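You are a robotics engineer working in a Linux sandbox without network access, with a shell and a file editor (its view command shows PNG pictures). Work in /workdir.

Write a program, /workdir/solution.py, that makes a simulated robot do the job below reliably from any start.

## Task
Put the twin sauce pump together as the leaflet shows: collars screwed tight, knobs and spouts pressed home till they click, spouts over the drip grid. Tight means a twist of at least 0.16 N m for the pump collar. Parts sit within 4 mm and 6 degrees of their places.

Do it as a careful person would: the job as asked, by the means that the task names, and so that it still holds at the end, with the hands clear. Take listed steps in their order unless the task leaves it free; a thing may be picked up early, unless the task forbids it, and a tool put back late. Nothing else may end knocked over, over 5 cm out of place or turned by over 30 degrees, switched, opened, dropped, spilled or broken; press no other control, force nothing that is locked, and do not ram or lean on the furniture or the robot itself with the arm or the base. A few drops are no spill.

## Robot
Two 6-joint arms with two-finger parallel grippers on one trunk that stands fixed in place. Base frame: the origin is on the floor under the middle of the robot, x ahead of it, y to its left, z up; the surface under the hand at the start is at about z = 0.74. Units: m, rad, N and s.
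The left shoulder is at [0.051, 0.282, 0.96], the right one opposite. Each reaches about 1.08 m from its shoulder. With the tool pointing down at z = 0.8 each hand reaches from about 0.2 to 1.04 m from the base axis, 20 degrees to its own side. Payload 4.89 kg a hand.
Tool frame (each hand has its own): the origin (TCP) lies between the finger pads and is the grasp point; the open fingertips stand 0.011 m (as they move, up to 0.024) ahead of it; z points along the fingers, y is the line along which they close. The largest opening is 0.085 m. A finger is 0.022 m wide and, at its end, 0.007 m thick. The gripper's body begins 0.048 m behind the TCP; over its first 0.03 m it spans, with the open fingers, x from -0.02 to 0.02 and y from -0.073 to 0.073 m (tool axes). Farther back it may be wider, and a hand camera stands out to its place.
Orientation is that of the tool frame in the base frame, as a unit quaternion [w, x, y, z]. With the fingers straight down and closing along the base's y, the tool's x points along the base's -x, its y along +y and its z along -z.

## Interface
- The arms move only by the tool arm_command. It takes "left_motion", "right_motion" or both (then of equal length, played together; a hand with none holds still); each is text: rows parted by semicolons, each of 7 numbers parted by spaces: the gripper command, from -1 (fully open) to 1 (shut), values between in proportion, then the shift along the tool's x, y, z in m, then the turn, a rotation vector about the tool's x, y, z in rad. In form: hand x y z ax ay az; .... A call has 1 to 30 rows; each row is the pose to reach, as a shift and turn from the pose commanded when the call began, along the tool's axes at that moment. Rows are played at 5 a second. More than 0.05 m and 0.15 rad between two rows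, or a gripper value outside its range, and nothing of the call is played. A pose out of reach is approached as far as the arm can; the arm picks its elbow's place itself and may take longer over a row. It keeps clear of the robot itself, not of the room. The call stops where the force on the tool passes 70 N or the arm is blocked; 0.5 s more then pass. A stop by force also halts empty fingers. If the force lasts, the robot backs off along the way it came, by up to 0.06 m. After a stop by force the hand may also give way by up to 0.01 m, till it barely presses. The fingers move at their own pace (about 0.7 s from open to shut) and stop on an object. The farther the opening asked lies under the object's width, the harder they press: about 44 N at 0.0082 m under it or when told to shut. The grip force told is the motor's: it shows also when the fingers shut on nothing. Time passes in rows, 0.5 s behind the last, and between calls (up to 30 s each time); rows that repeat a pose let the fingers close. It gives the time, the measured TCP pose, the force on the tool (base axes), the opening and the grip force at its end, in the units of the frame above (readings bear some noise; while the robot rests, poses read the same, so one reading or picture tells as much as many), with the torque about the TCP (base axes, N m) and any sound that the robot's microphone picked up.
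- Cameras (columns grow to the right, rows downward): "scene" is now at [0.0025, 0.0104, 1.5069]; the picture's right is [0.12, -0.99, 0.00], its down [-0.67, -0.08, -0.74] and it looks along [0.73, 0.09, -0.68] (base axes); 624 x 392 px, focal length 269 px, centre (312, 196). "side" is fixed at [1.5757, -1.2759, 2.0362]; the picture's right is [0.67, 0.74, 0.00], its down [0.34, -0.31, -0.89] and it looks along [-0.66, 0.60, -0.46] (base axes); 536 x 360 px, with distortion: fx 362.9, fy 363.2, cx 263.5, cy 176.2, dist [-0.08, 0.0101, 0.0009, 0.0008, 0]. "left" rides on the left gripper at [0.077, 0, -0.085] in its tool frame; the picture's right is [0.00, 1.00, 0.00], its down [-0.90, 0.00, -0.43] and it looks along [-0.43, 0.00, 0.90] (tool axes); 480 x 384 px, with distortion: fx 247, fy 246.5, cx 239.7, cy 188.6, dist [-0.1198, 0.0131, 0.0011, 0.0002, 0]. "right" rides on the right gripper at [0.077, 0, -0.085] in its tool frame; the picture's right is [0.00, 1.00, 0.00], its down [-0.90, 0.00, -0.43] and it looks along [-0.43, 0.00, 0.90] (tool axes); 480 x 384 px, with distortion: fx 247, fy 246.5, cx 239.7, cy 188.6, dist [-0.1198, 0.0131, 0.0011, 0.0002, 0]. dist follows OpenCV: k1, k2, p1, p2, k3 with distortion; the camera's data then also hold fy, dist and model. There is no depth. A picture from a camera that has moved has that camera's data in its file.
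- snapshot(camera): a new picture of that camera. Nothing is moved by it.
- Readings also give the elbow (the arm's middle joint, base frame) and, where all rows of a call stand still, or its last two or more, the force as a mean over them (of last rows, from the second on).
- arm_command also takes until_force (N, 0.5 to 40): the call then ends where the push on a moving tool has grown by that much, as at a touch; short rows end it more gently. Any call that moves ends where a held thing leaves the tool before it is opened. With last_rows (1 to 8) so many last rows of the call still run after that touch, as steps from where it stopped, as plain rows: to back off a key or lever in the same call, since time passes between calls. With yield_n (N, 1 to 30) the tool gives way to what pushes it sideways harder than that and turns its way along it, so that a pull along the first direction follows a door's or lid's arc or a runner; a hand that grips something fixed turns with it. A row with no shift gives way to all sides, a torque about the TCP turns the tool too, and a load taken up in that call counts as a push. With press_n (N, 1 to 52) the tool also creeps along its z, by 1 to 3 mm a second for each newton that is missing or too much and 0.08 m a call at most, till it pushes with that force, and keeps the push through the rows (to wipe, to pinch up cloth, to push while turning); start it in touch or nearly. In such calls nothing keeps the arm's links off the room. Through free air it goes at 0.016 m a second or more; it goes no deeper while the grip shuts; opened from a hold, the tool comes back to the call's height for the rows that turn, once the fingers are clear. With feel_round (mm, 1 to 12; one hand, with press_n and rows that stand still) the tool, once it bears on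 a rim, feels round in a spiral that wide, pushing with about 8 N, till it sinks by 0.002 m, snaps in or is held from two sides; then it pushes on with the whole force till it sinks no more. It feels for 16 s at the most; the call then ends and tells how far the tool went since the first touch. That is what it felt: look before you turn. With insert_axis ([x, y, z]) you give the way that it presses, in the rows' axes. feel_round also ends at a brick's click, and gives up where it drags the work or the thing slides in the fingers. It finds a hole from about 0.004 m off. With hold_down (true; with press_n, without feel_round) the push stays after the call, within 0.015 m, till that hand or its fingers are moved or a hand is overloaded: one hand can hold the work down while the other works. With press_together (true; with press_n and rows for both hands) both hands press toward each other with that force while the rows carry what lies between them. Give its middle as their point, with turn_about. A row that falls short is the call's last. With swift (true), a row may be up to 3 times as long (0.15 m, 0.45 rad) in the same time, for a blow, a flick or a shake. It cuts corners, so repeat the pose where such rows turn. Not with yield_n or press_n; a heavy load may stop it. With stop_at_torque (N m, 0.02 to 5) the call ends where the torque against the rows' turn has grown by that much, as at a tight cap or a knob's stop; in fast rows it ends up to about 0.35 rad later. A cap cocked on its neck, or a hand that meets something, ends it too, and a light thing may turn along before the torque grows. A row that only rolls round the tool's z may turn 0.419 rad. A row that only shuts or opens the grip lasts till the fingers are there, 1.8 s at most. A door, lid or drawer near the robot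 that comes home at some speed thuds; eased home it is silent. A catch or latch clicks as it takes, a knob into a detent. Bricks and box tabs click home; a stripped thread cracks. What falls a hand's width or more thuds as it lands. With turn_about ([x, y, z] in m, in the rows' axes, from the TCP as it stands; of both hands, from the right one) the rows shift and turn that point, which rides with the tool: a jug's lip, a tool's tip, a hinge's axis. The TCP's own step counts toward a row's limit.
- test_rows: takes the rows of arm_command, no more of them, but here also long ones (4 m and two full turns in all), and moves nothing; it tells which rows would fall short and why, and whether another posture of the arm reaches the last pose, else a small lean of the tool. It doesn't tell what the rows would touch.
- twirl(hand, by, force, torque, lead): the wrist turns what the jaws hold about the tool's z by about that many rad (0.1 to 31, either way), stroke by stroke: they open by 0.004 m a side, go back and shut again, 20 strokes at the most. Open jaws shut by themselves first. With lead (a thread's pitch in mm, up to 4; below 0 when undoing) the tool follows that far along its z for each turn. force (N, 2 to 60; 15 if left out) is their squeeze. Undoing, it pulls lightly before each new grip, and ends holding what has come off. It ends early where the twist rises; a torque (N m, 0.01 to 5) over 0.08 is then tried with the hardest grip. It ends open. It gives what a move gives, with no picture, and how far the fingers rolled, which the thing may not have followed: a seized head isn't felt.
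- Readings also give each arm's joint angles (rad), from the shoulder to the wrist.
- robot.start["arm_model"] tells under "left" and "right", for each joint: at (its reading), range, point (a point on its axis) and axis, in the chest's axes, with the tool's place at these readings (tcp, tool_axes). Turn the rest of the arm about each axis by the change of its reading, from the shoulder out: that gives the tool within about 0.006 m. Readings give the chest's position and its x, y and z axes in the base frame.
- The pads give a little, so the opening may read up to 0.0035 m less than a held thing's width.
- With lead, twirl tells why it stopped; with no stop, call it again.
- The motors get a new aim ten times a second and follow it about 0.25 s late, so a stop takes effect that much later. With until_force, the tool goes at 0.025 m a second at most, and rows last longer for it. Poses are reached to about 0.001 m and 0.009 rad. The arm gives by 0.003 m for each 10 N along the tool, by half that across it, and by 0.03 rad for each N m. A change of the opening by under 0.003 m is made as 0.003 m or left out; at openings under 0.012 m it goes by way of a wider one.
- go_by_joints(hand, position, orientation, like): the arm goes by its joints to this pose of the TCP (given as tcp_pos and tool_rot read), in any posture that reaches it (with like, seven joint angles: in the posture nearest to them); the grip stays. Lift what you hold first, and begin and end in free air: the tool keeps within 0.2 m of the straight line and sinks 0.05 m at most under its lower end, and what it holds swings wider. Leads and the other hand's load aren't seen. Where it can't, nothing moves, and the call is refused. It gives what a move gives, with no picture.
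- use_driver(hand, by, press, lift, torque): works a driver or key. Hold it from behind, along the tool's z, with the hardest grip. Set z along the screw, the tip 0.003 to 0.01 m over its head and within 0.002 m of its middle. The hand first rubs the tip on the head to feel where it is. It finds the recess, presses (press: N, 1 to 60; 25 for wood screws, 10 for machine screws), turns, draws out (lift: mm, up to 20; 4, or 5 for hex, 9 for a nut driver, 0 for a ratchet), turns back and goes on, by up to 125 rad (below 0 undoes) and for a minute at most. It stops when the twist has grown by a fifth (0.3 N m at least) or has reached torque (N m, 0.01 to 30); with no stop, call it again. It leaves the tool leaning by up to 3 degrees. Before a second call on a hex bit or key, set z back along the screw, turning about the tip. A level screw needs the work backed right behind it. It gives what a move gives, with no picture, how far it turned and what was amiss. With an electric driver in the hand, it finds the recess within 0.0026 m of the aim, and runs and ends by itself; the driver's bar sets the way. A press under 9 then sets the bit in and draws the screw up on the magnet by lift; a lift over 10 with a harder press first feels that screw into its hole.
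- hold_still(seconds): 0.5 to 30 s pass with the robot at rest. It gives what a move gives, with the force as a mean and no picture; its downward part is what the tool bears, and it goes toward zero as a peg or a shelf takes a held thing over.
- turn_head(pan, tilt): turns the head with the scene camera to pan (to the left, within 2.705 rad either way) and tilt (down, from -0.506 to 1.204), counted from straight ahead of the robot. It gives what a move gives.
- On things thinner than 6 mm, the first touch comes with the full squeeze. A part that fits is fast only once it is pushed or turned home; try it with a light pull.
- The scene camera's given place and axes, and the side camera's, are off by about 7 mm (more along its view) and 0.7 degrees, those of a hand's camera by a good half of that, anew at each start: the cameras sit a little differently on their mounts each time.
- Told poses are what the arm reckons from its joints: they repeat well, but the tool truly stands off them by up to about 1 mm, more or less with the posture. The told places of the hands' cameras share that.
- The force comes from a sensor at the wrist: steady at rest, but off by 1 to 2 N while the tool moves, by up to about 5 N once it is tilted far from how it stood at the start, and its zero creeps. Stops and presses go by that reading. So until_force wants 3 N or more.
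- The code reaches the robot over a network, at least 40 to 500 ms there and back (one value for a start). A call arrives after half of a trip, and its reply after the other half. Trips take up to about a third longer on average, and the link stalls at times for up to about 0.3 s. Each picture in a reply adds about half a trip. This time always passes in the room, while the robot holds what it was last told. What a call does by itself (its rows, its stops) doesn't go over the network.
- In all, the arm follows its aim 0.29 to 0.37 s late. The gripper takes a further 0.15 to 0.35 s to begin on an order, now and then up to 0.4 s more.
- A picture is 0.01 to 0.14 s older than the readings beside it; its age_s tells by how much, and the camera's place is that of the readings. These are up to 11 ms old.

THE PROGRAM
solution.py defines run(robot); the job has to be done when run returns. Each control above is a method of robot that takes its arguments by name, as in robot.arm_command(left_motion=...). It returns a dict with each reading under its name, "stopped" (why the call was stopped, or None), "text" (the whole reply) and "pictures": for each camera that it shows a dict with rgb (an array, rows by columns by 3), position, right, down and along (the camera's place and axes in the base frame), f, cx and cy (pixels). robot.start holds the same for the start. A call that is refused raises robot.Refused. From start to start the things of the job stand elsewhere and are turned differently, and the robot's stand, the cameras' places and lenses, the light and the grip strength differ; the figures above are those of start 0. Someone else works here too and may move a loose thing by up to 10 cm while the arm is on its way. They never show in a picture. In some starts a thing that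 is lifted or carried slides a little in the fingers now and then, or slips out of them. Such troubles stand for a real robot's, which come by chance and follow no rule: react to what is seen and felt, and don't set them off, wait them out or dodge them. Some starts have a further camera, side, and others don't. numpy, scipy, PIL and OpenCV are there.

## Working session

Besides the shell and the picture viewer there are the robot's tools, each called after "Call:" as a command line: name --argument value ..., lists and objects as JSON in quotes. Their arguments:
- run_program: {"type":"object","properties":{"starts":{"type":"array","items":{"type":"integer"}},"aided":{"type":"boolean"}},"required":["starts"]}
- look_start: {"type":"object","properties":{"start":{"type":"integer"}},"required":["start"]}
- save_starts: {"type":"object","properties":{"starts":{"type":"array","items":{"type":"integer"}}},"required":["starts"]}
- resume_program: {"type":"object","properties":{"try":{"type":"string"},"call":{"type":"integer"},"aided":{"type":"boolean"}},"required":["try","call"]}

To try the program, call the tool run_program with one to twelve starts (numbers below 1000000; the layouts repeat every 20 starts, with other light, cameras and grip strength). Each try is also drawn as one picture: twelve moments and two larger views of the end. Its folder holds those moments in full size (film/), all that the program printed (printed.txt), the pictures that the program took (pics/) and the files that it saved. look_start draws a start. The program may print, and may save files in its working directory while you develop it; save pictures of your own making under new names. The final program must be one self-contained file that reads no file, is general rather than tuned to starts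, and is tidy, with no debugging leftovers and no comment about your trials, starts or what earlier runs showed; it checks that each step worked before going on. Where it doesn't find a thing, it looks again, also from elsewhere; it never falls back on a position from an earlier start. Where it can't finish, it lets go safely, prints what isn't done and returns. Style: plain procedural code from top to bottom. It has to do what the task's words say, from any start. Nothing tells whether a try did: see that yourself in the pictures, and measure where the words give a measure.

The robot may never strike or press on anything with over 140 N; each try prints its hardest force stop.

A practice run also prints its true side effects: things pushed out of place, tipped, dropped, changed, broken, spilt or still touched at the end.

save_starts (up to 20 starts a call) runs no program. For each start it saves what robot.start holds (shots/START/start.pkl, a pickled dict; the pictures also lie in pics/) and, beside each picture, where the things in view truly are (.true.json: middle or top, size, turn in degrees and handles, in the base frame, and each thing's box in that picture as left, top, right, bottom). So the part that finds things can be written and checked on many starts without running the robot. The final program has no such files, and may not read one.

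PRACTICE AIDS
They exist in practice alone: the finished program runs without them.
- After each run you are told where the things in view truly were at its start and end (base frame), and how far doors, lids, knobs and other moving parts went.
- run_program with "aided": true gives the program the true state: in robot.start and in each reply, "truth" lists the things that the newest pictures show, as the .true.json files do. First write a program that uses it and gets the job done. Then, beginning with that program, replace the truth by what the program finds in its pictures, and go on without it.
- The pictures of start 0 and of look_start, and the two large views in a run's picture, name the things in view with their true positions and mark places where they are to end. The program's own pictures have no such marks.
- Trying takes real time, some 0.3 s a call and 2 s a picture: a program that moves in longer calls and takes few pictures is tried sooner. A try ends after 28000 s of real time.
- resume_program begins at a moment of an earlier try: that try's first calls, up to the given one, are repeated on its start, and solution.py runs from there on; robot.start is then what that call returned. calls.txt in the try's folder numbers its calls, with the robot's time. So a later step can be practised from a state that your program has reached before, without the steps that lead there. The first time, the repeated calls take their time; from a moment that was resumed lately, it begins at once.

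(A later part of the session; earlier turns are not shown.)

```bash
cd /workdir; cat dev/vis.py dev/shapes.py
```

```text
"""Puts the twin sauce pump together in the leaflet's order.

Parts are found by fitting their outlines to the hand cameras' pictures. The station is drawn into reach,
each part is set in under a force guard and checked, and the station is pushed back to where it stood.
"""
import cv2
import numpy as np
from scipy.optimize import least_squares
from scipy.spatial.transform import Rotation as Rot

MM = 0.001
UP = np.array([0.0, 0.0, 1.0])
MOUNT = {'left': np.zeros(6), 'right': np.zeros(6), 'scene': np.zeros(6)}


def turn(vector):
    return Rot.from_rotvec(vector).as_matrix()


def tip_ahead(opening):
    """How far the fingertips stand ahead of the TCP at this opening."""
    return np.sqrt(0.0575 ** 2 - (opening / 2 - 0.0055) ** 2) - 0.033


def tool_pose(reply, hand):
    w, x, y, z = reply[hand + '_tool_rot']
    return np.array(reply[hand + '_tcp_pos']), Rot.from_quat([x, y, z, w]).as_matrix()


def make_view(pic, camera, reply):
    view = dict(camera=camera, rgb=pic['rgb'], image=cv2.GaussianBlur(pic['rgb'].astype(np.float32), (0, 0), 0.7),
                place=np.array(pic['position'], float), axes=np.array([pic['right'], pic['down'], pic['along']], float),
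                focal=np.array([pic['f'], pic.get('fy', pic['f'])]), centre=np.array([pic['cx'], pic['cy']]) - 0.5,
                dist=np.array(pic.get('dist', np.zeros(5)), float), open=np.ones(pic['rgb'].shape[:2], np.float32), maps={})
    if camera != 'scene':
        view['tool'], view['opening'] = tool_pose(reply, camera), reply[camera + '_opening']
    return view


def camera_pose(view, mount=None):
    mount = MOUNT[view['camera']] if mount is None else mount
    return view['place'] + mount[:3] @ view['axes'], turn(-mount[3:]) @ view['axes']


def project(view, points, mount=None):
    place, axes = camera_pose(view, mount)
    q = (points - place) @ axes.T
    depth = np.maximum(q[..., 2], 0.01)
    x, y = np.clip(q[..., 0] / depth, -3, 3), np.clip(q[..., 1] / depth, -3, 3)
    k1, k2, p1, p2, _ = view['dist']
    r2 = x * x + y * y
    gain = 1 + k1 * r2 + k2 * r2 * r2
    bent = np.stack([x * gain + 2 * p1 * x * y + p2 * (r2 + 2 * x * x), y * gain + p1 * (r2 + 2 * y * y) + 2 * p2 * x * y], -1)
    return bent * view['focal'] + view['centre']


def sample(image, pixels):
    flat = pixels.reshape(-1, pixels.shape[-2], 2).astype(np.float32)
    values = cv2.remap(image, flat, None, cv2.INTER_LINEAR, borderMode=cv2.BORDER_REPLICATE)
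    return values.reshape(pixels.shape[:-1] + image.shape[2:])


def in_sight(view, points):
    """Which points lie in the picture and are not behind the camera's own gripper or a thing marked by hide."""
    pixels = project(view, points)
    rows, columns = view['image'].shape[:2]
    seen = (pixels > 3).all(-1) & (pixels < [columns - 4, rows - 4]).all(-1) & (sample(view['open'], pixels) > 0.5)
    if 'tool' in view:
        tcp, axes = view['tool']
        eye, local = (camera_pose(view)[0] - tcp) @ axes, (points - tcp) @ axes
        half, tip = view['opening'] / 2, tip_ahead(view['opening'])
        for x in (-0.012, -0.004, 0.004, 0.0125, 0.02):
            share = (eye[0] - x) / np.maximum(eye[0] - local[..., 0], 1e-6)
            y, z = (eye[k] + share * (local[..., k] - eye[k]) for k in (1, 2))
            back = tip + 0.0015 - z
            finger = (x < 0.015) & (back > 0) & (abs(y) > half - 0.0015) & (abs(y) < half + 0.010 + 0.35 * back)
            links = (back > 0.036) & (abs(y) < 0.08) & ((abs(y) > half - 0.0015 - 0.85 * (back - 0.036)) | (z < -0.045))
            seen &= ~((share < 1) & (finger | links))
    return seen


def outline(shape, eye):
    """Points and tangents (part frame) of the shape's edges as they show from the eye."""
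    points, tangents = [np.zeros((0, 3))], [np.zeros((0, 3))]
    eye = eye / MM
    for kind, *size in shape:
        if kind == 'circle':
            centre, radius, part = np.array(size[0], float), size[1], size[2]
            angle = np.linspace(0, 2 * np.pi, int(np.clip(radius * 3, 24, 56)), endpoint=False)
            out = np.c_[np.cos(angle), np.sin(angle), 0 * angle]
            p, t = centre + radius * out, np.cross(UP, out)
            facing = ((eye - p) * out).sum(1) / np.linalg.norm(eye - p, axis=1)
            near, above = facing > 0.03, np.full(len(p), eye[2] > centre[2])
            keep = {'top': near | above, 'foot': near | ~above, 'far': facing < -0.03, 'upper': above, 'under': ~above}[part]
            p, t = p[keep], t[keep]
        elif kind == 'ball':
            centre, radius = np.array(size[0], float), size[1]
            distance = np.linalg.norm(eye - centre)
            sight = (eye - centre) / distance
            a = np.cross(sight, [0.36, 0.93, 0])
            a /= np.linalg.norm(a)
            angle = np.linspace(0, 2 * np.pi, 40, endpoint=False)[:, None]
            out = np.cos(angle) * a + np.sin(angle) * np.cross(sight, a)
            p = centre + radius * (out * np.sqrt(1 - (radius / distance) ** 2) + sight * radius / distance)
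            t = np.cross(sight, out)
        else:
            a, b = np.array(size[0], float), np.array(size[1], float)
            length = np.linalg.norm(b - a)
            way, count = (b - a) / length, int(np.clip(length / 2.5, 3, 30))
            p = a + (np.arange(count)[:, None] + 0.5) / count * (b - a)
            if size[-1] and (eye - a) @ np.array(size[-1]) <= 0:
                continue
            if kind == 'tube':
                sight = eye - a - ((eye - a) @ way) * way
                distance = max(np.linalg.norm(sight), 1.01 * size[2])
                lean = size[2] / distance
                side = size[2] * np.sqrt(1 - lean ** 2) * np.cross(way, sight / distance)
                p = np.r_[p + side, p - side] + sight * lean ** 2
            t = np.tile(way, (len(p), 1))
        points.append(p)
        tangents.append(t)
    return np.concatenate(points) * MM, np.concatenate(tangents)


def hull_points(thing):
    """Points that span the thing, in the base frame."""
    points = [outline(thing['shape'], eye)[0] for eye in np.array([[1, 0, 1], [-1, 0, 1], [0, 1, 1], [0, -1, 1]])]
    return thing['place'] + np.concatenate(points) @ thing['axes'].T


def bounds(thing):
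    """The middle and the size of the thing's box, in its own frame."""
    points = (hull_points(thing) - thing['place']) @ thing['axes']
    return (points.min(0) + points.max(0)) / 2, np.ptp(points, axis=0)


def hide(view, things):
    """The same view with these things blanked out."""
    blank = np.zeros(view['open'].shape, np.uint8)
    for thing in things:
        cv2.fillConvexPoly(blank, cv2.convexHull(np.round(project(view, hull_points(thing))).astype(np.int32)), 1)
    return dict(view, open=view['open'] * (cv2.dilate(blank, np.ones((5, 5))) == 0))


def edge_samples(view, shape, place, axes):
    """The shape's visible edge points (part frame), their pixels and their normals in the picture."""
    points, tangents = outline(shape, (camera_pose(view)[0] - place) @ axes)
    if len(points) == 0:
        return points, np.zeros((0, 2)), np.zeros((0, 2))
    world = place + points @ axes.T
    pixels = project(view, world)
    along = project(view, world + MM * tangents @ axes.T) - pixels
    along /= np.linalg.norm(along, axis=1, keepdims=True) + 1e-9
    seen = in_sight(view, world)
    return points[seen], pixels[seen], np.c_[along[:, 1], -along[:, 0]][seen]


def find_edges(view, pixels, normals, reach):
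    """Offset (pixels) and weight of the nearest clear edge along each normal."""
    steps = np.arange(-reach - 1, reach + 1.01, 0.5)
    line = pixels[:, None] + steps[None, :, None] * normals[:, None]
    aside = np.c_[-normals[:, 1], normals[:, 0]][:, None]
    colours = sum(sample(view['image'], line + k * aside) for k in (-1, 0, 1)) / 3
    slope = np.linalg.norm(colours[:, 2:] - colours[:, :-2], axis=2)
    steps = steps[1:-1]
    strength = slope / (slope + 14)
    peak = (slope[:, 1:-1] >= slope[:, :-2]) & (slope[:, 1:-1] > slope[:, 2:])
    merit = peak * strength[:, 1:-1] * np.exp(-0.5 * (steps[1:-1] / reach) ** 2)
    row, best = np.arange(len(pixels)), merit.argmax(1) + 1
    a, b, c = slope[row, best - 1], slope[row, best], slope[row, best + 1]
    offset = steps[best] + 0.25 * np.clip((a - c) / np.minimum(a - 2 * b + c, -1e-6), -1, 1)
    return offset, strength[row, best] * (merit.max(1) > 0) * (b > 3)


def circle(z, radius, part='top', at=(0, 0)):
    """A level circle: the top or foot of a wall, its far half, or a hole in an upper or under side."""
    return [('circle', (*at, z), radius, part)]


def wall(start, end, radius, at=(0, 0), facing=None):
    return [('tube', (*at, start), (*at, end), radius, facing)]


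def lines(*corners, facing=None):
    """Straight edges; with facing, they show only from that side."""
    return [('line', a, b, facing) for a, b in zip(corners, corners[1:])]


def rectangle(x0, x1, y0, y1, z):
    return lines((x0, y0, z), (x1, y0, z), (x1, y1, z), (x0, y1, z), (x0, y0, z))


def sides(x, y, z, way=0):
    """The four sides of a level rectangle with round corners: all, those facing the eye (way 1) or the others (-1)."""
    edges = []
    for sign in (1, -1):
        edges += lines((sign * x, 5 - y, z), (sign * x, y - 5, z), facing=way and (way * sign, 0, 0))
        edges += lines((5 - x, sign * y, z), (x - 5, sign * y, z), facing=way and (0, way * sign, 0))
    return edges


def pipe(radius, *corners):
    return [('tube', a, b, radius, None) for a, b in zip(corners, corners[1:])]


# Edges of the parts in mm, from the middle of the foot; x points away from the station's front.
SHAPES = {
    'pan': sides(27, 98.9, 19) + sides(25.7, 96.7, 4.8, -1) + sides(26.6, 98.6, 1.5, 1),
    'grid': rectangle(-23.5, 23.5, -95, 95, 12) + rectangle(-11, 11, -5.8, 5.8, 32),
    'cylinder': circle(88, 22.2) + circle(88, 17, 'upper') + circle(0, 18.5, 'foot') + wall(0, 50, 18.5),
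    'ball': [('ball', (0, 0, 12), 7.3)],
    'spring': circle(44, 14, 'far') + circle(1, 14, 'foot') + wall(2, 43, 14),
    'plunger': circle(16, 14.7, 'far') + circle(0, 14.7, 'foot') + wall(0, 16, 14.7) + wall(28, 93, 5.9) + circle(95, 4.9),
    'collar': circle(16, 27.9) + circle(0, 27.9, 'foot') + wall(0, 16, 27.9),
    'ring': circle(14, 11.8) + circle(0, 11.8, 'foot') + wall(0, 14, 11.8),
    'knob': circle(24, 15.1, 'upper') + circle(19.4, 18.9) + circle(11.4, 18.9, 'foot') + wall(11.4, 19.4, 18.9),
    'sign': lines((-2, 24.7, 12), (-2, 24.7, 42), (-2, -24.7, 42), (-2, -24.7, 12)) + lines((2, 24.7, 42), (2, -24.7, 42)),
    'spout': pipe(5.7, (0, 0, 38), (0, 0, 65), (-4, 0, 72.5), (-11, 0, 76), (-49, 0, 76), (-56, 0, 72.5), (-60, 0, 65), (-60, 0, 55)) + circle(55, 5.7, 'foot', (-60, 0)),
}
# The colour of each part and where on it that colour shows.
PAINTS = {
    'pan': ('black', rectangle(-18, 18, -88, 88, 18)),
    'grid': ('metal', rectangle(-22, 22, -92, 92, 12)),
    'cylinder': ('white', circle(88, 19.8) + circle(12, 17, 'foot') + circle(45, 17, 'foot')),
    'ball': ('metal', [('ball', (0, 0, 12), 4.5)]),
    'spring': ('metal', circle(44, 13) + circle(2, 13, 'foot')),
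    'plunger': ('white', circle(16, 11.5, 'foot')),
    'collar': ('black', circle(16, 13) + circle(16, 24)),
    'ring': ('green', circle(14, 9.5)),
    'knob': ('sauce', circle(24, 6) + circle(20, 16)),
    'sign': ('sauce', lines((0, -22, 40), (0, 22, 40)) + lines((0, -22, 34), (0, 22, 34))),
    'spout': ('metal', lines((-10, 0, 77), (-52, 0, 77))),
}
# Further edges and colours that show on a part which has fallen.
BELOW = (0, 0, -1)
FALLEN_EDGES = {
    'cylinder': wall(50, 82, 18.5),
    'grid': rectangle(-11, 11, -5.8, 5.8, 32) * 3,
    'spring': circle(44, 14, 'upper'),
    'collar': circle(16, 7, 'upper') + circle(0, 21, 'under') + circle(14, 7, 'under'),
    'ring': circle(14, 6.3, 'upper') + circle(0, 6.3, 'under'),
    'knob': circle(0, 12.3, 'under') + circle(0, 6.3, 'under') + wall(8, 0, 12.3, facing=BELOW),
    'sign': lines((-2, 24.7, 12), (-2, 24.7, 0), (-2, -24.7, 0), (-2, -24.7, 12)),
    'spout': wall(3, 38, 5.8) + circle(0, 5.6, 'foot'),
}
FALLEN_PAINTS = {
    'spring': [('busy', circle(12, 8) + circle(22, 8) + circle(32, 8))],
    'sign': [('busy', lines((-2, -15, 31), (-2, 15, 31)) * 2)],
    'spout': [('metal', lines((0, 0, 5), (0, 0, 60)))],
}
SAUCE = {'left': 'red', 'right': 'yellow'}
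SIDE, OTHER = {'left': 1, 'right': -1}, {'left': 'right', 'right': 'left'}
NECK, SOCKET, SLOT, LEDGE = 50, -8, 96, -68
BODY = lines((105, 130, 134.5), (-25, 130, 134.5), (-25, -130, 134.5), (105, -130, 134.5))
BODY += lines((-30, 129.5, 13), (-105, 129.5, 13), (-105, -129.5, 13), (-30, -129.5, 13))
FRAME = lines((-97, 101.6, 19.5), (-39, 101.6, 19.5), (-39, -101.6, 19.5), (-97, -101.6, 19.5))
SOCKET_EDGES = wall(137, 148, 10.3) + circle(134.5, 10.3, 'foot') + circle(150.3, 10.3)
BORES = {hand: circle(147, 19.2, 'top', (NECK, 65 * side)) for hand, side in SIDE.items()}
for y in (65, -65):
    BODY += lines((-25.4, y - 37.7, 88.4), (-25.4, y + 37.7, 88.4), (-25.4, y + 37.7, 111.1), (-25.4, y - 37.7, 111.1), (-25.4, y - 37.7, 88.4), facing=(-1, 0, 0))
    BODY += wall(137, 148, 10.3, (SOCKET, y)) + circle(134.5, 10.3, 'foot', (SOCKET, y)) + circle(150.3, 10.3, 'top', (SOCKET, y))
    BODY += rectangle(SLOT - 2.3, SLOT + 2.3, y - 25.8, y + 25.8, 146)
LABELS = [(SAUCE[hand], rectangle(-25.4, -25.4, 65 * side - 33, 65 * side + 33, z)[1:2]) for hand, side in SIDE.items() for z in (91, 108.5)]
TRAY = rectangle(-160, 160, -135, 135, 4)
HOLDERS = {'ball': circle(5, 10), 'sign': rectangle(-6, 6, -29, 29, 10), 'spout': circle(33, 10)}
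TABLE, TRAY_FLOOR = 0.740, 0.744
FINGERS = []
for y in (1, -1):
    FINGERS += lines((-10.8, 42.6 * y, -13.5), (-10.8, 42.6 * y, 7.5)) + lines((-8, 42.6 * y, 10.5), (8, 42.6 * y, 10.5))
    FINGERS += lines((11, 44 * y, -23), (11, 44 * y, 4.5)) + lines((11, 49.2 * y, -23), (11, 49.2 * y, 0)) + lines((11, 44 * y, -26.7), (11, 48.6 * y, -26.7))
```

```bash
cd /workdir; cat dev/fit.py dev/mot.py; cat dev/xdev.py dev/xdrop.py dev/xneg.py dev/lib.py dev/ed.py
```

```text
def freedom(shift=(0, 0, 0), twist=(0, 0, 0), axes=np.eye(3), lever=np.zeros(3)):
    """The ways a thing may move in a fit, each scaled by its expected size; turns are about a point 'lever' off it."""
    ways = [np.r_[size * axis, 0, 0, 0] for size, axis in zip(shift, axes.T) if size]
    ways += [size * np.r_[np.cross(lever, axis), axis] for size, axis in zip(twist, axes.T) if size]
    return np.array(ways).reshape(-1, 6)


def refine(views, things, reaches=(5, 3, 2, 1.5, 1.5), with_mount=False):
    """Move the things (and the camera's mount) until their outlines lie on the pictures' edges."""
    camera = views[0]['camera']
    spread = np.array([0.004] * 3 + [0.008] * 3)
    first = np.cumsum([0] + [len(thing['free']) for thing in things])
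    state = np.r_[np.zeros(first[-1]), MOUNT[camera] / spread if with_mount else []]
    for reach in reaches:
        slopes, misses, weights = [np.zeros((0, len(state)))], [np.zeros(0)], [np.zeros(0)]
        for k, thing in enumerate(things):
            hits = [np.zeros(0)]
            for view in thing.get('views', views):
                points, pixels, normals = edge_samples(view, thing['shape'], thing['place'], thing['axes'])
                if len(points) < 4:
                    continue
                offset, weight = find_edges(view, pixels, normals, reach)
                arm = points @ thing['axes'].T
                world = thing['place'] + arm
                across = lambda moved: ((moved - pixels) * normals).sum(1) / 1e-5
                by_shift = np.stack([across(project(view, world + 1e-5 * e)) for e in np.eye(3)], 1)
                slope = np.zeros((len(points), len(state)))
                slope[:, first[k]:first[k + 1]] = np.c_[by_shift, np.cross(arm, by_shift)] @ thing['free'].T
                if with_mount:
                    slope[:, -6:] = np.stack([across(project(view, world, MOUNT[camera] + 1e-5 * e)) for e in np.eye(6)], 1) * spread
                slopes.append(slope)
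                misses.append(offset)
                weights.append(weight)
                hits.append(weight * np.exp(-0.5 * (offset / 0.7) ** 2))
            hits = np.concatenate(hits)
            thing['count'], thing['match'] = len(hits), hits.sum() / max(len(hits), 12)
        slope, miss, weight = np.concatenate(slopes), np.concatenate(misses), np.concatenate(weights)
        step = np.zeros(len(state))
        for width in (1.0, 0.6, 0.4, 0.25, 0.25, 0.25):
            trust = (weight / 0.6) ** 2 / (1 + ((miss - slope @ step) / (width * reach)) ** 2) ** 2
            step = np.linalg.solve(slope.T @ (slope * trust[:, None]) + np.eye(len(state)), slope.T @ (miss * trust) - state)
        state += step
        for k, thing in enumerate(things):
            change = step[first[k]:first[k + 1]] @ thing['free']
            thing['place'], thing['axes'] = thing['place'] + change[:3], turn(change[3:]) @ thing['axes']
        if with_mount:
            MOUNT[camera] = state[-6:] * spread


def edge_field(view, blur):
    """Products of the colour gradients, scaled so that faint and strong edges count much alike."""
    if blur not in view['maps']:
        image = cv2.GaussianBlur(view['rgb'].astype(np.float32), (0, 0), blur)
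        gx, gy = (cv2.Sobel(image, -1, *order, scale=(0.5 + blur / 2) / 8) for order in ((1, 0), (0, 1)))
        xx, xy, yy = (gx * gx).sum(2), (gx * gy).sum(2), (gy * gy).sum(2)
        size = np.sqrt(xx + yy) + 1e-3
        view['maps'][blur] = np.dstack([xx - yy, 2 * xy]) / (size * (size + 12))[..., None]
    return view['maps'][blur]


def colour_map(view, colour):
    """How surely each pixel has this colour, once the picture's colour cast is taken out."""
    if colour not in view['maps']:
        logs = np.log(view['image'] + 8)
        tint, bright = logs[..., ::2] - logs[..., 1:2], view['image'].mean(2)
        for width in (0.3, 0.15, 0.1):
            some = tint[::4, ::4]
            tint = tint - np.median(some[np.linalg.norm(some, axis=2) < width], axis=0)
        red, blue = tint[..., 0], tint[..., 1]
        over = lambda value, low, high: np.clip((value - low) / (high - low), 0, 1).astype(np.float32)
        grey = over(np.hypot(red, blue), 0.35, 0.15)
        relief = abs(logs - cv2.GaussianBlur(logs, (0, 0), 1.5)).mean(2)
        view['maps'].update(busy=over(cv2.GaussianBlur(relief, (0, 0), 2), 0.012, 0.04), red=over(red, 0.25, 0.55), yellow=over(-blue, 0.2, 0.4) * over(red, -0.15, 0),
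                            green=over(-red, 0.15, 0.3) * over(-blue, 0.05, 0.2), blue=over(blue - red, 0.3, 0.5) * over(blue, 0.05, 0.15),
                            black=grey * over(bright, 100, 65), white=grey * over(bright, 70, 115), metal=grey * over(bright, 35, 70))
    return view['maps'][colour]


def rate(views, thing, changes, step):
    """Edge and colour agreement of the thing after each of the changes (rows of shift and turn), some 'step' apart."""
    sums, counts = np.zeros((2, len(changes))), np.zeros(2)
    turns = turn(changes[:, 3:]).transpose(0, 2, 1)
    for view in views:
        pitch = step * view['focal'][0] / np.linalg.norm(thing['place'] - view['place'])
        for colour, shape in [(None, thing['shape'])] + thing['paint']:
            points, _, normals = edge_samples(view, shape, thing['place'], thing['axes'])
            if len(points) == 0:
                continue
            every = len(points) // (30 if colour else 90) + 1
            pixels = project(view, thing['place'] + changes[:, None, :3] + points[::every] @ thing['axes'].T @ turns)
            if colour:
                values = sample(colour_map(view, colour), pixels)
            else:
                nx, ny = normals[::every].T
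                values = (sample(edge_field(view, np.clip(round(pitch * 1.2) / 2, 1, 3)), pixels) * np.c_[nx * nx - ny * ny, 2 * nx * ny]).sum(2)
            sums[int(bool(colour))] += (values * sample(view['open'], pixels)).mean(1) * len(points)
            counts[int(bool(colour))] += len(points)
    return sums / np.maximum(counts, [25, 8])[:, None]


def spots(views, thing, ways, most):
    """The best few poses on a grid about the thing's pose; each way is a step (shift and turn) and a count."""
    steps = np.array([step for step, _ in ways])
    grid = np.stack(np.meshgrid(*[np.arange(-count, count + 1) for _, count in ways], indexing='ij'), -1).reshape(-1, len(ways))
    edges, paint = rate(views, thing, grid @ steps, np.linalg.norm(steps[0, :3]))
    scores, found = (edges + 0.1) * (paint + 0.1), []
    while len(found) < most and scores.max() > -1:
        best = scores.argmax()
        change = grid[best] @ steps
        found.append(dict(thing, place=thing['place'] + change[:3], axes=turn(change[3:]) @ thing['axes'], score=scores[best]))
        scores[abs(grid - grid[best]).max(1) <= 1] = -2
    return found


def best_fit(views, guesses, enough=1):
    """Refine each guess and return the one whose edges and colours agree best with the pictures."""
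    for guess in guesses:
        refine(views, [guess], (3, 2, 1.5, 1.5))
        paint = rate(views, guess, np.zeros((1, 6)), 0)[1, 0] if guess['paint'] else 1
        guess['score'] = guess['match'] * paint * min(guess['count'] / enough, 1)
    return max(guesses, key=lambda guess: guess['score'])


def on_table(span, step, swing=0.0, swing_step=0.04):
    count = int(np.ceil(span / step))
    return [(step * np.eye(6)[0], count), (step * np.eye(6)[1], count), (swing_step * np.eye(6)[5], int(np.ceil(swing / swing_step)))]


def locate(views, thing, span, swing=0.0):
    """Search for the thing on its level, up to 'span' from its pose and turned by up to 'swing'."""
    if span <= 0.02:
        return best_fit(views, spots(views, thing, on_table(span, max(span / 8, 0.001), swing, 0.02), 3))
    offsets = 0.044 * np.arange(-np.ceil(span / 0.044 - 0.5), np.ceil(span / 0.044 - 0.5) + 1)
    tiles = [dict(thing, place=thing['place'] + [x, y, 0]) for x in offsets for y in offsets]
    guesses = [spot for tile in tiles for spot in spots(views, tile, on_table(0.02, 0.004, swing, 0.06), 1)]
    guesses.sort(key=lambda guess: -guess['score'])
    return best_fit(views, [spot for guess in guesses[:6] for spot in spots(views, guess, on_table(0.006, 0.0015, min(swing, 0.04), 0.02), 1)])


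def locate_freely(views, thing, attitudes, spot):
    """Search for a thing that lies about the spot in one of the attitudes, on that level or a little above it."""
    corners, (middle, size) = (hull_points(thing) - thing['place']) @ thing['axes'], bounds(thing)
    shifts, guesses = 0.004 * np.eye(6)[:3], []
    for axes in attitudes:
        place = spot - axes @ middle * [1, 1, 0] + (0.007 - (corners @ axes[2]).min()) * UP
        guesses += spots(views, dict(thing, place=place, axes=axes), [(shifts[0], 6), (shifts[1], 6), (1.75 * shifts[2], 1)], 1)
    finer = []
    for guess in sorted(guesses, key=lambda guess: -guess['score'])[:24]:
        lever = -guess['axes'] @ middle
        turns = freedom(twist=[min(0.006 / size.max(), 0.1)] * 3, lever=lever)
        guess['free'] = freedom((0.003, 0.003, 0.003), (0.1, 0.1, 0.1), lever=lever)
        for _ in range(2):
            guess = spots(views, guess, [(step / 2, 1) for step in shifts] + [(step, 2) for step in turns], 1)[0]
        finer.append(guess)
    return best_fit(views, finer, 90)


DOWN = np.diag([-1.0, 1.0, -1.0])
WIDE, ARM = 0.085, 0.806
STATE = {'opening': {'left': WIDE, 'right': WIDE}, 'aim': {}, 'heard': ''}


def call(control, **arguments):
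    reply = STATE['reply'] = getattr(STATE['robot'], control)(**arguments)
    STATE['heard'] += ''.join(line for line in reply['text'].splitlines() if line.startswith('heard'))
    return reply


def look(camera):
    return make_view(STATE['robot'].snapshot(camera=camera)['pictures'][camera], camera, STATE['reply'])


def reading(hand, name):
    return np.array(STATE['reply'][hand + '_' + name])


def where(hand):
    return tool_pose(STATE['reply'], hand)


def aimed(hand):
    """The tool axes last commanded; the measured ones where a stop has made them uncertain."""
    measured = where(hand)[1]
    if hand not in STATE['aim'] or Rot.from_matrix(STATE['aim'][hand].T @ measured).magnitude() > 0.04:
        STATE['aim'][hand] = measured
    return STATE['aim'][hand]


def pointing(yaw=0.0, lean=0.0):
    """Tool axes with the fingers down, turned by yaw and leaning their tips away from the camera."""
    return turn(yaw * UP) @ turn([0, -lean, 0]) @ DOWN


def yaw_of(axes):
    return np.arctan2(-axes[0, 1], axes[1, 1])


def stretch(hand, place, axes):
    """Distance from shoulder to wrist that this tool pose needs; the arm is straight at 0.817 m."""
    base = np.array(STATE['robot'].start['arm_model'][hand]['point'][0]) + STATE['robot'].start['chest position']
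    wrist = place - 0.242 * axes[:, 2] - base
    out = np.sqrt(max(wrist[0] ** 2 + wrist[1] ** 2 - 0.127 ** 2, 1e-6))
    heading = np.arctan2(wrist[1], wrist[0]) + SIDE[hand] * np.arctan2(0.127, out)
    ahead = np.array([np.cos(heading), np.sin(heading), 0])
    link = np.cross(axes[:, 2], np.cross(UP, ahead))
    link /= np.linalg.norm(link)
    return np.hypot(out - 0.1 * link @ ahead, wrist[2] - 0.1 * link[2])


def lean_to_reach(hand, places, yaw, least=0.0, most=1.1):
    """The smallest lean with which the hand reaches all these places, or None."""
    for lean in np.arange(least, most + 0.01, 0.05):
        if all(stretch(hand, place, pointing(yaw, lean)) < ARM for place in places):
            return lean
    return None


def play(rows, **options):
    """Play rows of shifts and turns, given per hand in base axes."""
    motions, aims = {}, {}
    for hand, steps in rows.items():
        axes, steps = aimed(hand), np.array(steps, float)
        grip = np.clip(1 - 2 * STATE['opening'][hand] / WIDE, -1, 1)
        local = np.c_[steps[:, :3] @ axes, steps[:, 3:] @ axes]
        motions[hand + '_motion'] = '; '.join(' '.join(f'{value:.5f}' for value in (grip, *row)) for row in local)
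        aims[hand] = turn(steps[-1, 3:]) @ axes
    reply = call('arm_command', **motions, **options)
    for hand, axes in aims.items():
        turned = np.any(np.abs(np.array(rows[hand])[:, 3:]) > 0.01)
        STATE['aim'][hand] = where(hand)[1] if reply['stopped'] and turned else axes
    return reply


def move_hands(goals, stride=0.035, rest=0, **options):
    """Straight moves that start and end softly; goals holds a place and axes (None: as they are) per hand."""
    for _ in range(6):
        ways = {}
        for hand, (place, axes) in goals.items():
            shift = np.zeros(3) if place is None else place - where(hand)[0]
            twist = np.zeros(3) if axes is None else Rot.from_matrix(axes @ aimed(hand).T).as_rotvec()
            ways[hand] = np.r_[shift, twist]
        count = int(np.ceil(max(max(np.linalg.norm(way[:3]) / stride, np.linalg.norm(way[3:]) / 0.13, 1) for way in ways.values())))
        paces = np.ones(count) if count < 3 else np.r_[0.35, 0.7, np.ones(count - 2), 0.7, 0.35]
        shares = np.r_[np.cumsum(paces) / paces.sum(), np.ones(rest)]
        reply = play({hand: shares[:30, None] * way for hand, way in ways.items()}, **options)
        if len(shares) <= 30 or reply['stopped']:
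            break
    return reply


def move(hand, place=None, axes=None, **options):
    return move_hands({hand: (place, axes)}, **options)


def shift(hand, by, stride=0.01, rest=0, **options):
    """Shift the commanded pose, whatever pushes on the tool."""
    count = int(np.clip(np.ceil(np.linalg.norm(by) / stride), 1, 30 - rest))
    shares = np.r_[np.arange(1, count + 1) / count, np.ones(rest)]
    return play({hand: shares[:, None] * np.r_[by, 0, 0, 0]}, **options)


def settle(hand, goal, point=np.zeros(3), within=0.0003):
    """Take out what is left of the arm's error, for a point that rides with the tool."""
    for gain in (1, 0.9, 0.7, 0.6, 0.6):
        here, axes = where(hand)
        miss = goal - here - axes @ point
        if np.linalg.norm(miss * [1, 1, 0.4]) < within:
            break
        shift(hand, gain * miss)


def set_jaws(hand, opening):
    STATE['opening'][hand] = opening
    play({hand: np.zeros((2, 6))})
    return float(reading(hand, 'opening'))


def within_reach(hand, place, axes):
    """The place, or one nearer to the robot where the arm is too short for it."""
    for _ in range(30):
        place = place - [0.01 * (stretch(hand, place, axes) > ARM), 0, 0]
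    return place


def travel(hand, place, axes, height):
    """Go to the pose by way of this height; tells whether nothing stopped the hand."""
    for corner, facing in ((where(hand)[0], aimed(hand)), (place, axes)):
        corner = within_reach(hand, np.r_[corner[:2], max(height, corner[2])], facing)
        needed = min(np.linalg.norm(corner - where(hand)[0]), np.linalg.norm(corner - place)) > 0.003
        if needed and move(hand, corner, facing)['stopped']:
            return False
    return not move(hand, place, axes)['stopped']


def feel_down(hand, by, stride=0.004):
    """Lower the tool gently; tells whether it has touched something."""
    return bool(shift(hand, -by * UP, stride=stride, until_force=5)['stopped'])


def press(hand, force, **options):
    """Push straight down with this force."""
    axes = aimed(hand)
    lean = {'insert_axis': (-UP @ axes).tolist()} if axes[2, 2] > -0.999 else {}
    return play({hand: np.zeros((6, 6))}, press_n=force, **lean, **options)


# ---- dev logging
import pickle, re, time, traceback, os
N = [0]; CALLS = [0]; LOG = open('log.txt', 'w'); TRUTH = [None]
def log(*a): print(*a, file=LOG, flush=True)
def rv(R): return np.round(np.degrees(Rot.from_matrix(R).as_rotvec()), 1)
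def mm(p): return np.round(np.asarray(p) / MM, 1)
def slim(): return {k: v for k, v in WORLD.items() if k != 'overviews'}
def look(camera):
    reply = STATE['robot'].snapshot(camera=camera)
    N[0] += 1; CALLS[0] += 1
    pic = dict(reply['pictures'][camera])
    pic['rgb'] = cv2.imencode('.png', pic['rgb'])[1]
    pickle.dump(dict(pic=pic, cam=camera, mount={k: v.copy() for k, v in MOUNT.items()}, truth=reply.get('truth'), world=slim(), r={k: v for k, v in STATE['reply'].items() if k not in ('pictures', 'truth')}), open(f'v{N[0]:03d}.pkl', 'wb'))
    TRUTH[0] = reply.get('truth')
    log(f'   look v{N[0]:03d}', camera, 'call', CALLS[0])
    return make_view(reply['pictures'][camera], camera, STATE['reply'])
def truth_near(name, place):
    c = [t for t in TRUTH[0] or [] if name in t['name'].split()]
    if not c: return ''
    t = min(c, key=lambda t: np.linalg.norm(np.array(t['centre']) - place))
    return f"| true {t['centre']} yaw {t['yaw']} tilt {t['tilt']} z {t['foot_top_z']}"
_call = call
def call(control, **a):
    r = _call(control, **a); CALLS[0] += 1
    extra = [l for l in r['text'].split('\n') if not re.match(r'(time_s|left|right|chest|head |stopped|stops so)', l)]
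    hands = [h for h in SIDE if h + '_motion' in a or a.get('hand') == h]
    opts = {k: v for k, v in a.items() if 'motion' not in k}
    if 'left the tool' in (r['stopped'] or ''): print('SLIP call', CALLS[0], [mm(r[h + '_tcp_pos']) for h in hands], r['stopped'][:30])
    if r['stopped'] or extra or opts:
        for h in hands:
            log('    ', CALLS[0], h, opts, mm(r[h + '_tcp_pos']), 'F', r[h + '_force'], 'o', r[h + '_opening'], 'g', r[h + '_finger_force'], (r['stopped'] or '')[:110], extra or '')
    return r
def wrap(name, after=None, before=None):
    f = globals()[name]
    def g(*a, **k):
        if before: before(*a, **k)
        out = f(*a, **k)
        if after: after(out, *a, **k)
        return out
    globals()[name] = g
def desc(t): return f"{mm(t['place'])} {rv(t['axes'])} s {t.get('score', 0):.2f} m {t['match']:.2f} n {t['count']}"
wrap('locate', lambda t, views, thing, span, *a: None if QUIET[0] else log('    locate', t.get('name', 'station' if len(t['shape']) > 6 else 'tray'), span, desc(t), truth_near(t.get('name', 'station'), t['place'])))
QUIET = [0]
wrap('calibrate', lambda ok, hand, v: (QUIET.__setitem__(0, 0), log('mount', hand, ok, mm(MOUNT[hand]))), lambda *a: QUIET.__setitem__(0, 1))
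def save_state(hand, name):
    log('STEP', hand, name, 'call', CALLS[0], 't', STATE['reply']['time_s'])
    pickle.dump(dict(world=slim(), mount=MOUNT, state={k: STATE[k] for k in ('opening', 'aim', 'heard')}, calls=CALLS[0]), open(f'state_{hand}_{name}.pk', 'wb'))
wrap('fit_part', None, save_state)
wrap('push_station_back', None, lambda: save_state('push', 'back'))
wrap('take', lambda held, hand, name: log('  take', None if held is None else f"{mm(held['place'])} o {reading(hand, 'opening')} {rv(aimed(hand) @ DOWN)}"))
def _ha(hand, held, part):
    p = in_hand(hand, held); d = mm(part['place'] - p['place']); r = rv(part['axes'] @ p['axes'].T)
    log('  hold_as', d, r, f"s {part.get('score', 0):.2f}", truth_near(held['name'], p['place']))
    if held['name'] != 'spout' or abs(d[2]) > 4: print('slide', hand, held['name'], d)
wrap('hold_as', None, _ha)
def tilt(t): return round(np.degrees(np.arccos(np.clip(t['axes'][2, 2], -1, 1))))
wrap('locate_freely', lambda t, views, thing, att, spot: log('    FREE', t['name'], 'spot', mm(spot), len(views), 'mid', mm(t['place'] + t['axes'] @ bounds(t)[0]), 'tilt', tilt(t), f"s {t['score']:.2f} n {t['count']}", truth_near(t['name'], t['place'])))
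wrap('changed_spots', lambda s, *a: log('    CHANGED', [mm(p).tolist() for p in s]))
wrap('plan_grip', lambda g, hand, part: log('    plan', mm(g['tips']), 'yaw', round(yaw_of(g['axes']), 2), 'lean', round(g['lean'], 2), 'slant', round(np.arccos(-g['axes'][2, 2]), 2), 'merit', mm(g['merit'])) if 'fallen' in part else None)
wrap('set_down', None, lambda hand, held: log('  SETDOWN', round(held['grip']['lean'], 2)))
wrap('put_back', None, lambda hand, held: holds(hand, held['grip']) and (log('  PUTBACK'), print('put back', hand, held['name'])))
wrap('overview', lambda v, hand: log('  overview'))
wrap('foot_height', lambda z, hand, held: log('      foot', mm((in_hand(hand, held)['place'] - WORLD['station'][hand]['place']) @ WORLD['station'][hand]['axes'])) if LAST.get('c') != CALLS[0] and not LAST.update(c=CALLS[0]) else None)
LAST = {}
wrap('seated', lambda ok, hand, name: (log('  SEATED', hand, name, ok), ok or PROBE[0] or print('not seated', hand, name)))
PROBE = [0]
wrap('working_place', lambda p: log('goal', mm(p)))
wrap('search_part', None, lambda hand, name, handled: (log('  SEARCH', hand, name, handled), print('search', hand, name)))
_run = run
def run(robot):
    try:
        _run(robot)
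    except Exception:
        traceback.print_exc(file=LOG); print(traceback.format_exc()[-600:])
    log('END', CALLS[0], STATE['reply']['time_s'])

# ---- dev: forced drops
RNG = np.random.default_rng()
DROP = {'rows': None}
_call2 = call
def call(control, **a):
    if control == 'arm_command' and DROP['rows'] is not None and DROP['armed']():
        key = DROP['hand'] + '_motion'
        rows = a[key].split('; ')
        if DROP['rows'] < len(rows):
            k = DROP['rows']; DROP['rows'] = None
            a[key] = '; '.join(r if i < k else '-1 ' + r.split(' ', 1)[1] for i, r in enumerate(rows[:k + 4]))
            _call2(control, **a)
            _call2(control, **{key: '-1 0 0 0 0 0 0; -1 0 0 0 0 0 0; -1 0 0 0 0 0 0'})
            r = _call2(control, **{key: rows[0].split(' ')[0] + ' 0 0 0 0 0 0'})
            STATE['aim'].pop(DROP['hand'], None)
            log('  DROPPED at', mm(where(DROP['hand'])[0]))
            r = STATE['reply'] = dict(r, stopped='stopped: the held thing left the tool')
            return r
        DROP['rows'] -= len(rows)
    return _call2(control, **a)
def arm_drop(hand, name, most=32):
    DROP.update(hand=hand, rows=int(RNG.integers(3, most)), armed=lambda: reading(hand, 'finger_force') > 15 and holds(hand, name))

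_fp2 = fit_part
def fit_part(hand, name):
    if name not in MADE_FAST + ON_LEDGE:
        PROBE[0] = 1; log('PROBE', hand, name)
        travel(hand, seat(hand, name, 255), pointing(), CLEAR); seated(hand, name); PROBE[0] = 0
    _fp2(hand, name)
exec(open('pf.py').read())
def cases(run='021'):
    out=[]
    for d in sorted(glob.glob(f'/workdir/runs/{run}_*')):
        cur=None
        for l in open(d+'/log.txt'):
            f=lambda s:np.array(s.replace(',',' ').split(),float)
            a=re.findall(r'\[([^\]]*)\]',l)
            if l.startswith('STEP'): cur=dict(d=d,hand=l.split()[1],name=l.split()[2],views=[],drop=False,c=None)
            elif l.startswith('  DROPPED'): cur['drop']=True; cur['at']=f(a[0])*MM; out.append(cur)
            elif 'look v' in l and cur and cur['drop']: cur['views'].append(int(l.split()[1][1:]))
            elif l.startswith('  LIES'): cur['c']=f(a[0]); cur['tilt']=int(re.search(r'\] \S+ (\d+) \[',l).group(1)); cur['yaw']=float(re.search(r'\] (\S+) \d+ \[',l).group(1))
    return out
def crop(v,c,half=0.055,size=260):
    px=project(v,np.array([c]))[0]; h=half*v['focal'][0]/np.linalg.norm(c-v['place']); s=size/2/h
    M=np.array([[-s,0,size/2+s*px[0]],[0,-s,size/2+s*px[1]]])
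    return cv2.warpAffine(v['rgb'],M,(size,size),flags=cv2.INTER_CUBIC)
def tagged(d,tag):
    out=[];on=None
    for l in open(d+'/log.txt'):
        if l.startswith('STEP'): cur=tuple(l.split()[1:3])
        if l.startswith(tag): on=l
        elif on and 'look v' in l: out.append((int(l.split()[1][1:]),cur,on)); on=None
    return out
class F:
    def __init__(s,n): s.n=n; s.s=open('/workdir/dev/'+n).read()
    def rep(s,a,b):
        assert s.s.count(a)==1,(a,s.s.count(a)); s.s=s.s.replace(a,b); s.save()
    def func(s,name,new):
        import re
        m=re.search(r'^def '+name+r'\(.*?(?=^\S|\Z)',s.s[0:],re.S|re.M)
        i=s.s.index('def '+name+'(') if s.s.startswith('def '+name) else s.s.index('\ndef '+name+'(')+1
        m=re.search(r'\n(?=\S)',s.s[i:]); j=i+m.start()+1 if m else len(s.s)
        s.s=s.s[:i]+(new.strip('\n')+'\n\n\n' if new else '')+s.s[j:]; s.s=s.s.rstrip('\n')+'\n'; s.save()
    def save(s): open('/workdir/dev/'+s.n,'w').write(s.s)
```

```bash
cd /workdir/dev; cat g8.py; cat pf.py; cat lg.sh; for s in 19 27 6; do grep -n -A12 "STEP left spout\|STEP right spout" ../runs/024_start$s/log.txt | head -0; grep -B1 -A14 "hold_as" ../runs/024_start$s/log.txt | grep -v "^--" | tail -0; done; W=170 sh lg.sh 024_start27 "STEP left spout" "STEP push"
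```

```text
exec(open('lib.py').read())
ims=[]
SP=pipe(5.7,(0,0,3),(0,0,65),(-4,0,72.5),(-11,0,76),(-49,0,76),(-56,0,72.5),(-60,0,65),(-60,0,55))+circle(55,5.7,'near',(-60,0))+circle(0,5.5,'near')
for s in (19,29,31):
    d=f'/workdir/runs/023_start{s}'
    for n,cur,l in tagged(d,'SIDEVIEW'):
        v=lv(n,d); hand=cur[0]; o=v['camera']; W=v['D']['world']
        p=np.array(re.search(r'\[(.*)\]',l).group(1).split(),float)*MM
        st=locate([v],dict(W['station'][o],paint=[]),0.004,0.02)
        g=dict(shape=SP,paint=[],place=p-0.005*UP,axes=st['axes'],free=freedom((0.003,0.0002,0.003),(0,0.05,0),lever=-0.06*UP))
        piv=np.r_[np.cross([0,1,0],-0.06*UP),0,1,0]
        t=best_fit([v],spots([v],g,[(0.001*np.eye(6)[0],8),(0.0015*np.eye(6)[2],10),(0.025*piv,8)],4))
        T=tr(v,'spout',p)
        print(s,cur[0],'st',np.round((st['place']-W['station'][o]['place'])/MM,1),round(st['score'],2),'sp',np.round((t['place']-p)/MM,1),np.round(np.degrees(Rot.from_matrix(t['axes']).as_rotvec()),1),round(t['score'],2),t['count'],'rel',np.round((t['place']-st['place'])@st['axes']/MM,1), T and (T['centre'],T['tilt'],T['foot_top_z']), np.round(t['place']+t['axes']@[-.03,0,.041],4))
        ims.append(overlay(v,[t],300))
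grid(ims,6,'b')
exec(open('dbg.py').read())
import re
def steps(d):
    out={}; cur=('pre','pre')
    for l in open(d+'/log.txt'):
        if l.startswith('STEP'): cur=tuple(l.split()[1:3])
        if 'look v' in l: out.setdefault(cur,[]).append(int(l.split()[1][1:]))
    return out
def tr(v,name,near):
    c=[t for t in v['D']['truth'] or [] if name in t['name'].split()]
    if not c: return None
    t=min(c,key=lambda t:np.linalg.norm(np.array(t['centre'][:2])-near[:2]))
    return t
def parfit(items,shape,D,reaches=(3,2,1.5,1.5),prior=0.05):
    """items: (view,mount,place,axes); shape(D)->shape"""
    keys=list(D); x=np.array([D[k] for k in keys],float); x0=x.copy()
    for reach in reaches:
        J=[];R=[];W=[]
        for v,m,p,A in items:
            MOUNT[v['camera']]=m; eye=(camera_pose(v)[0]-p)@A
            pts,tg=outline(shape(dict(zip(keys,x))),eye); w=p+pts@A.T; px=project(v,w); al=project(v,w+MM*tg@A.T)-px; al/=np.linalg.norm(al,axis=1,keepdims=True)
            nr=np.c_[al[:,1],-al[:,0]]; s=in_sight(v,w)
            if s.sum()<4: continue
            cols=[]
            for k in range(len(x)):
                q=outline(shape(dict(zip(keys,x+1e-4*np.eye(len(x))[k]))),eye)[0]
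                cols.append(((project(v,p+q@A.T)-px)*nr).sum(1)/1e-4 if len(q)==len(pts) else 0*s)
            o,wt=find_edges(v,px[s],nr[s],reach); J.append(np.array(cols).T[s]); R.append(o); W.append(wt)
        J,R,W=map(np.concatenate,(J,R,W)); st=np.zeros(len(x))
        for wd in (1,.6,.4,.3,.3):
            t=W**2/(1+((R-J@st)/(wd*reach))**2)**2
            st=np.linalg.solve(J.T@(J*t[:,None])+prior*len(items)*np.eye(len(x)),J.T@(R*t)-prior*len(items)*(x-x0))
        x+=st
        print({k:round(float(a),2) for k,a in zip(keys,x)},'match',round((W*np.exp(-.5*(R/.7)**2)).mean(),3))
    return dict(zip(keys,x))
# usage: lg.sh run_dir from-pattern to-pattern
sed -n "/$2/,/$3/p" /workdir/runs/$1/log.txt | grep -v "look v" | sed -e "s/stopped in row.*//" -e "s/{'until_force': \([0-9]\)}/uf\1/" -e "s/'insert_axis': \[[^]]*\]//" | cut -c1-${W:-200}
STEP left spout call 668 t 1213.4
  overview
    locate spout 0.008 [917.1 271.8 743.9] [ 0.  0. -2.] s 0.35 m 0.35 n 90 | true [0.887, 0.273, 0.785] yaw -92.0 tilt 1 z [0.743, 0.827]
     677 left uf5 [911.9 273.3 824.7] F [-0.3, 0.6, 0.6] o 0.0297 g 0.2  
  take [-4.2  0.1 81. ] o 0.012 [-0.   0.  -0.4]
    locate station 0.004 [736.7  51.  740.4] [0. 0. 0.] s 0.57 m 0.57 n 341 | true [0.736, 0.052, 0.815] yaw -90.0 tilt 0 z [0.74, 0.891]
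    locate station 0.004 [736.8  51.8 740.3] [ 0.  0. -0.] s 0.46 m 0.46 n 468 | true [0.736, 0.052, 0.815] yaw -90.0 tilt 0 z [0.74, 0.891]
  hold_as [ 2.3 -0.   5.9] [-0.  -1.4 -0. ] s 0.23 | true [0.699, 0.116, 0.957] yaw -90.0 tilt 1 z [0.915, 0.999]
     691 left uf5 [723.  116.3 975.5] F [-0.8, 0.0, -0.3] o 0.012 g 37.6  
     697 left uf5 [723.1 116.7 957.4] F [-0.8, 0.0, 1.1] o 0.012 g 37.9 
      foot [ -7.4  65.2 141.8]
     698 left {'press_n': 14} [723.5 116.5 957.2] F [-2.2, 1.0, 12.7] o 0.012 g 37.9  
     699 left {'press_n': 20} [723.5 116.5 957.1] F [-3.1, 1.2, 19.6] o 0.012 g 37.9  
     700 left {'press_n': 27} [723.1 116.2 957. ] F [-3.7, 1.9, 26.5] o 0.012 g 37.8  
     701 left {'press_n': 35} [723.4 116.6 955.8] F [-4.6, 5.0, 34.8] o 0.012 g 37.7  ['heard: snap']
     702 left {'press_n': 2} [723.4 116.6 955.8] F [0.9, 3.0, 1.8] o 0.012 g 37.3  
STEP right spout call 705 t 1271.3
  overview
    locate spout 0.008 [ 921.7 -341.9  743.9] [0. 0. 0.] s 0.44 m 0.44 n 89 | true [0.698, 0.117, 0.916] yaw -90.0 tilt 0 z [0.875, 0.957]
     714 right uf5 [ 916.  -341.3  825.8] F [-0.9, 0.5, 0.1] o 0.0297 g 0.1  
  take [-6.  -0.4 82. ] o 0.012 [-0.   0.   0.6]
    locate station 0.004 [736.6  51.8 740.8] [0.  0.  0.1] s 0.53 m 0.53 n 339 | true [0.736, 0.052, 0.815] yaw -90.0 tilt 0 z [0.74, 0.891]
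    locate station 0.004 [735.4  53.5 739.9] [ 0.  0. -0.] s 0.39 m 0.39 n 482 | true [0.736, 0.052, 0.815] yaw -90.0 tilt 0 z [0.74, 0.891]
  hold_as [0.6 0.  1. ] [-0.  -0.9  0. ] s 0.52 | true [0.698, 0.117, 0.916] yaw -90.0 tilt 0 z [0.875, 0.957]
     728 right uf5 [723.5 -13.2 982.4] F [-0.6, 0.4, -0.3] o 0.012 g 37.8  
     734 right uf5 [723.  -13.8 958.3] F [-0.4, 0.7, -0.3] o 0.012 g 38.4 
      foot [ -8.3 -64.8 136.4]
     735 right {'press_n': 14} [723.1 -13.7 958.1] F [-2.6, -0.4, 14.0] o 0.012 g 37.9  
     736 right {'press_n': 20} [723.1 -13.6 958. ] F [-3.2, -0.8, 19.8] o 0.012 g 37.8  
     737 right {'press_n': 27} [722.9 -13.7 957. ] F [-4.7, -1.6, 25.9] o 0.012 g 37.4  ['heard: snap']
     738 right {'press_n': 2} [722.9 -13.7 957. ] F [-1.1, 0.3, 2.1] o 0.012 g 37.8  
STEP push back call 743 t 1331.4
```

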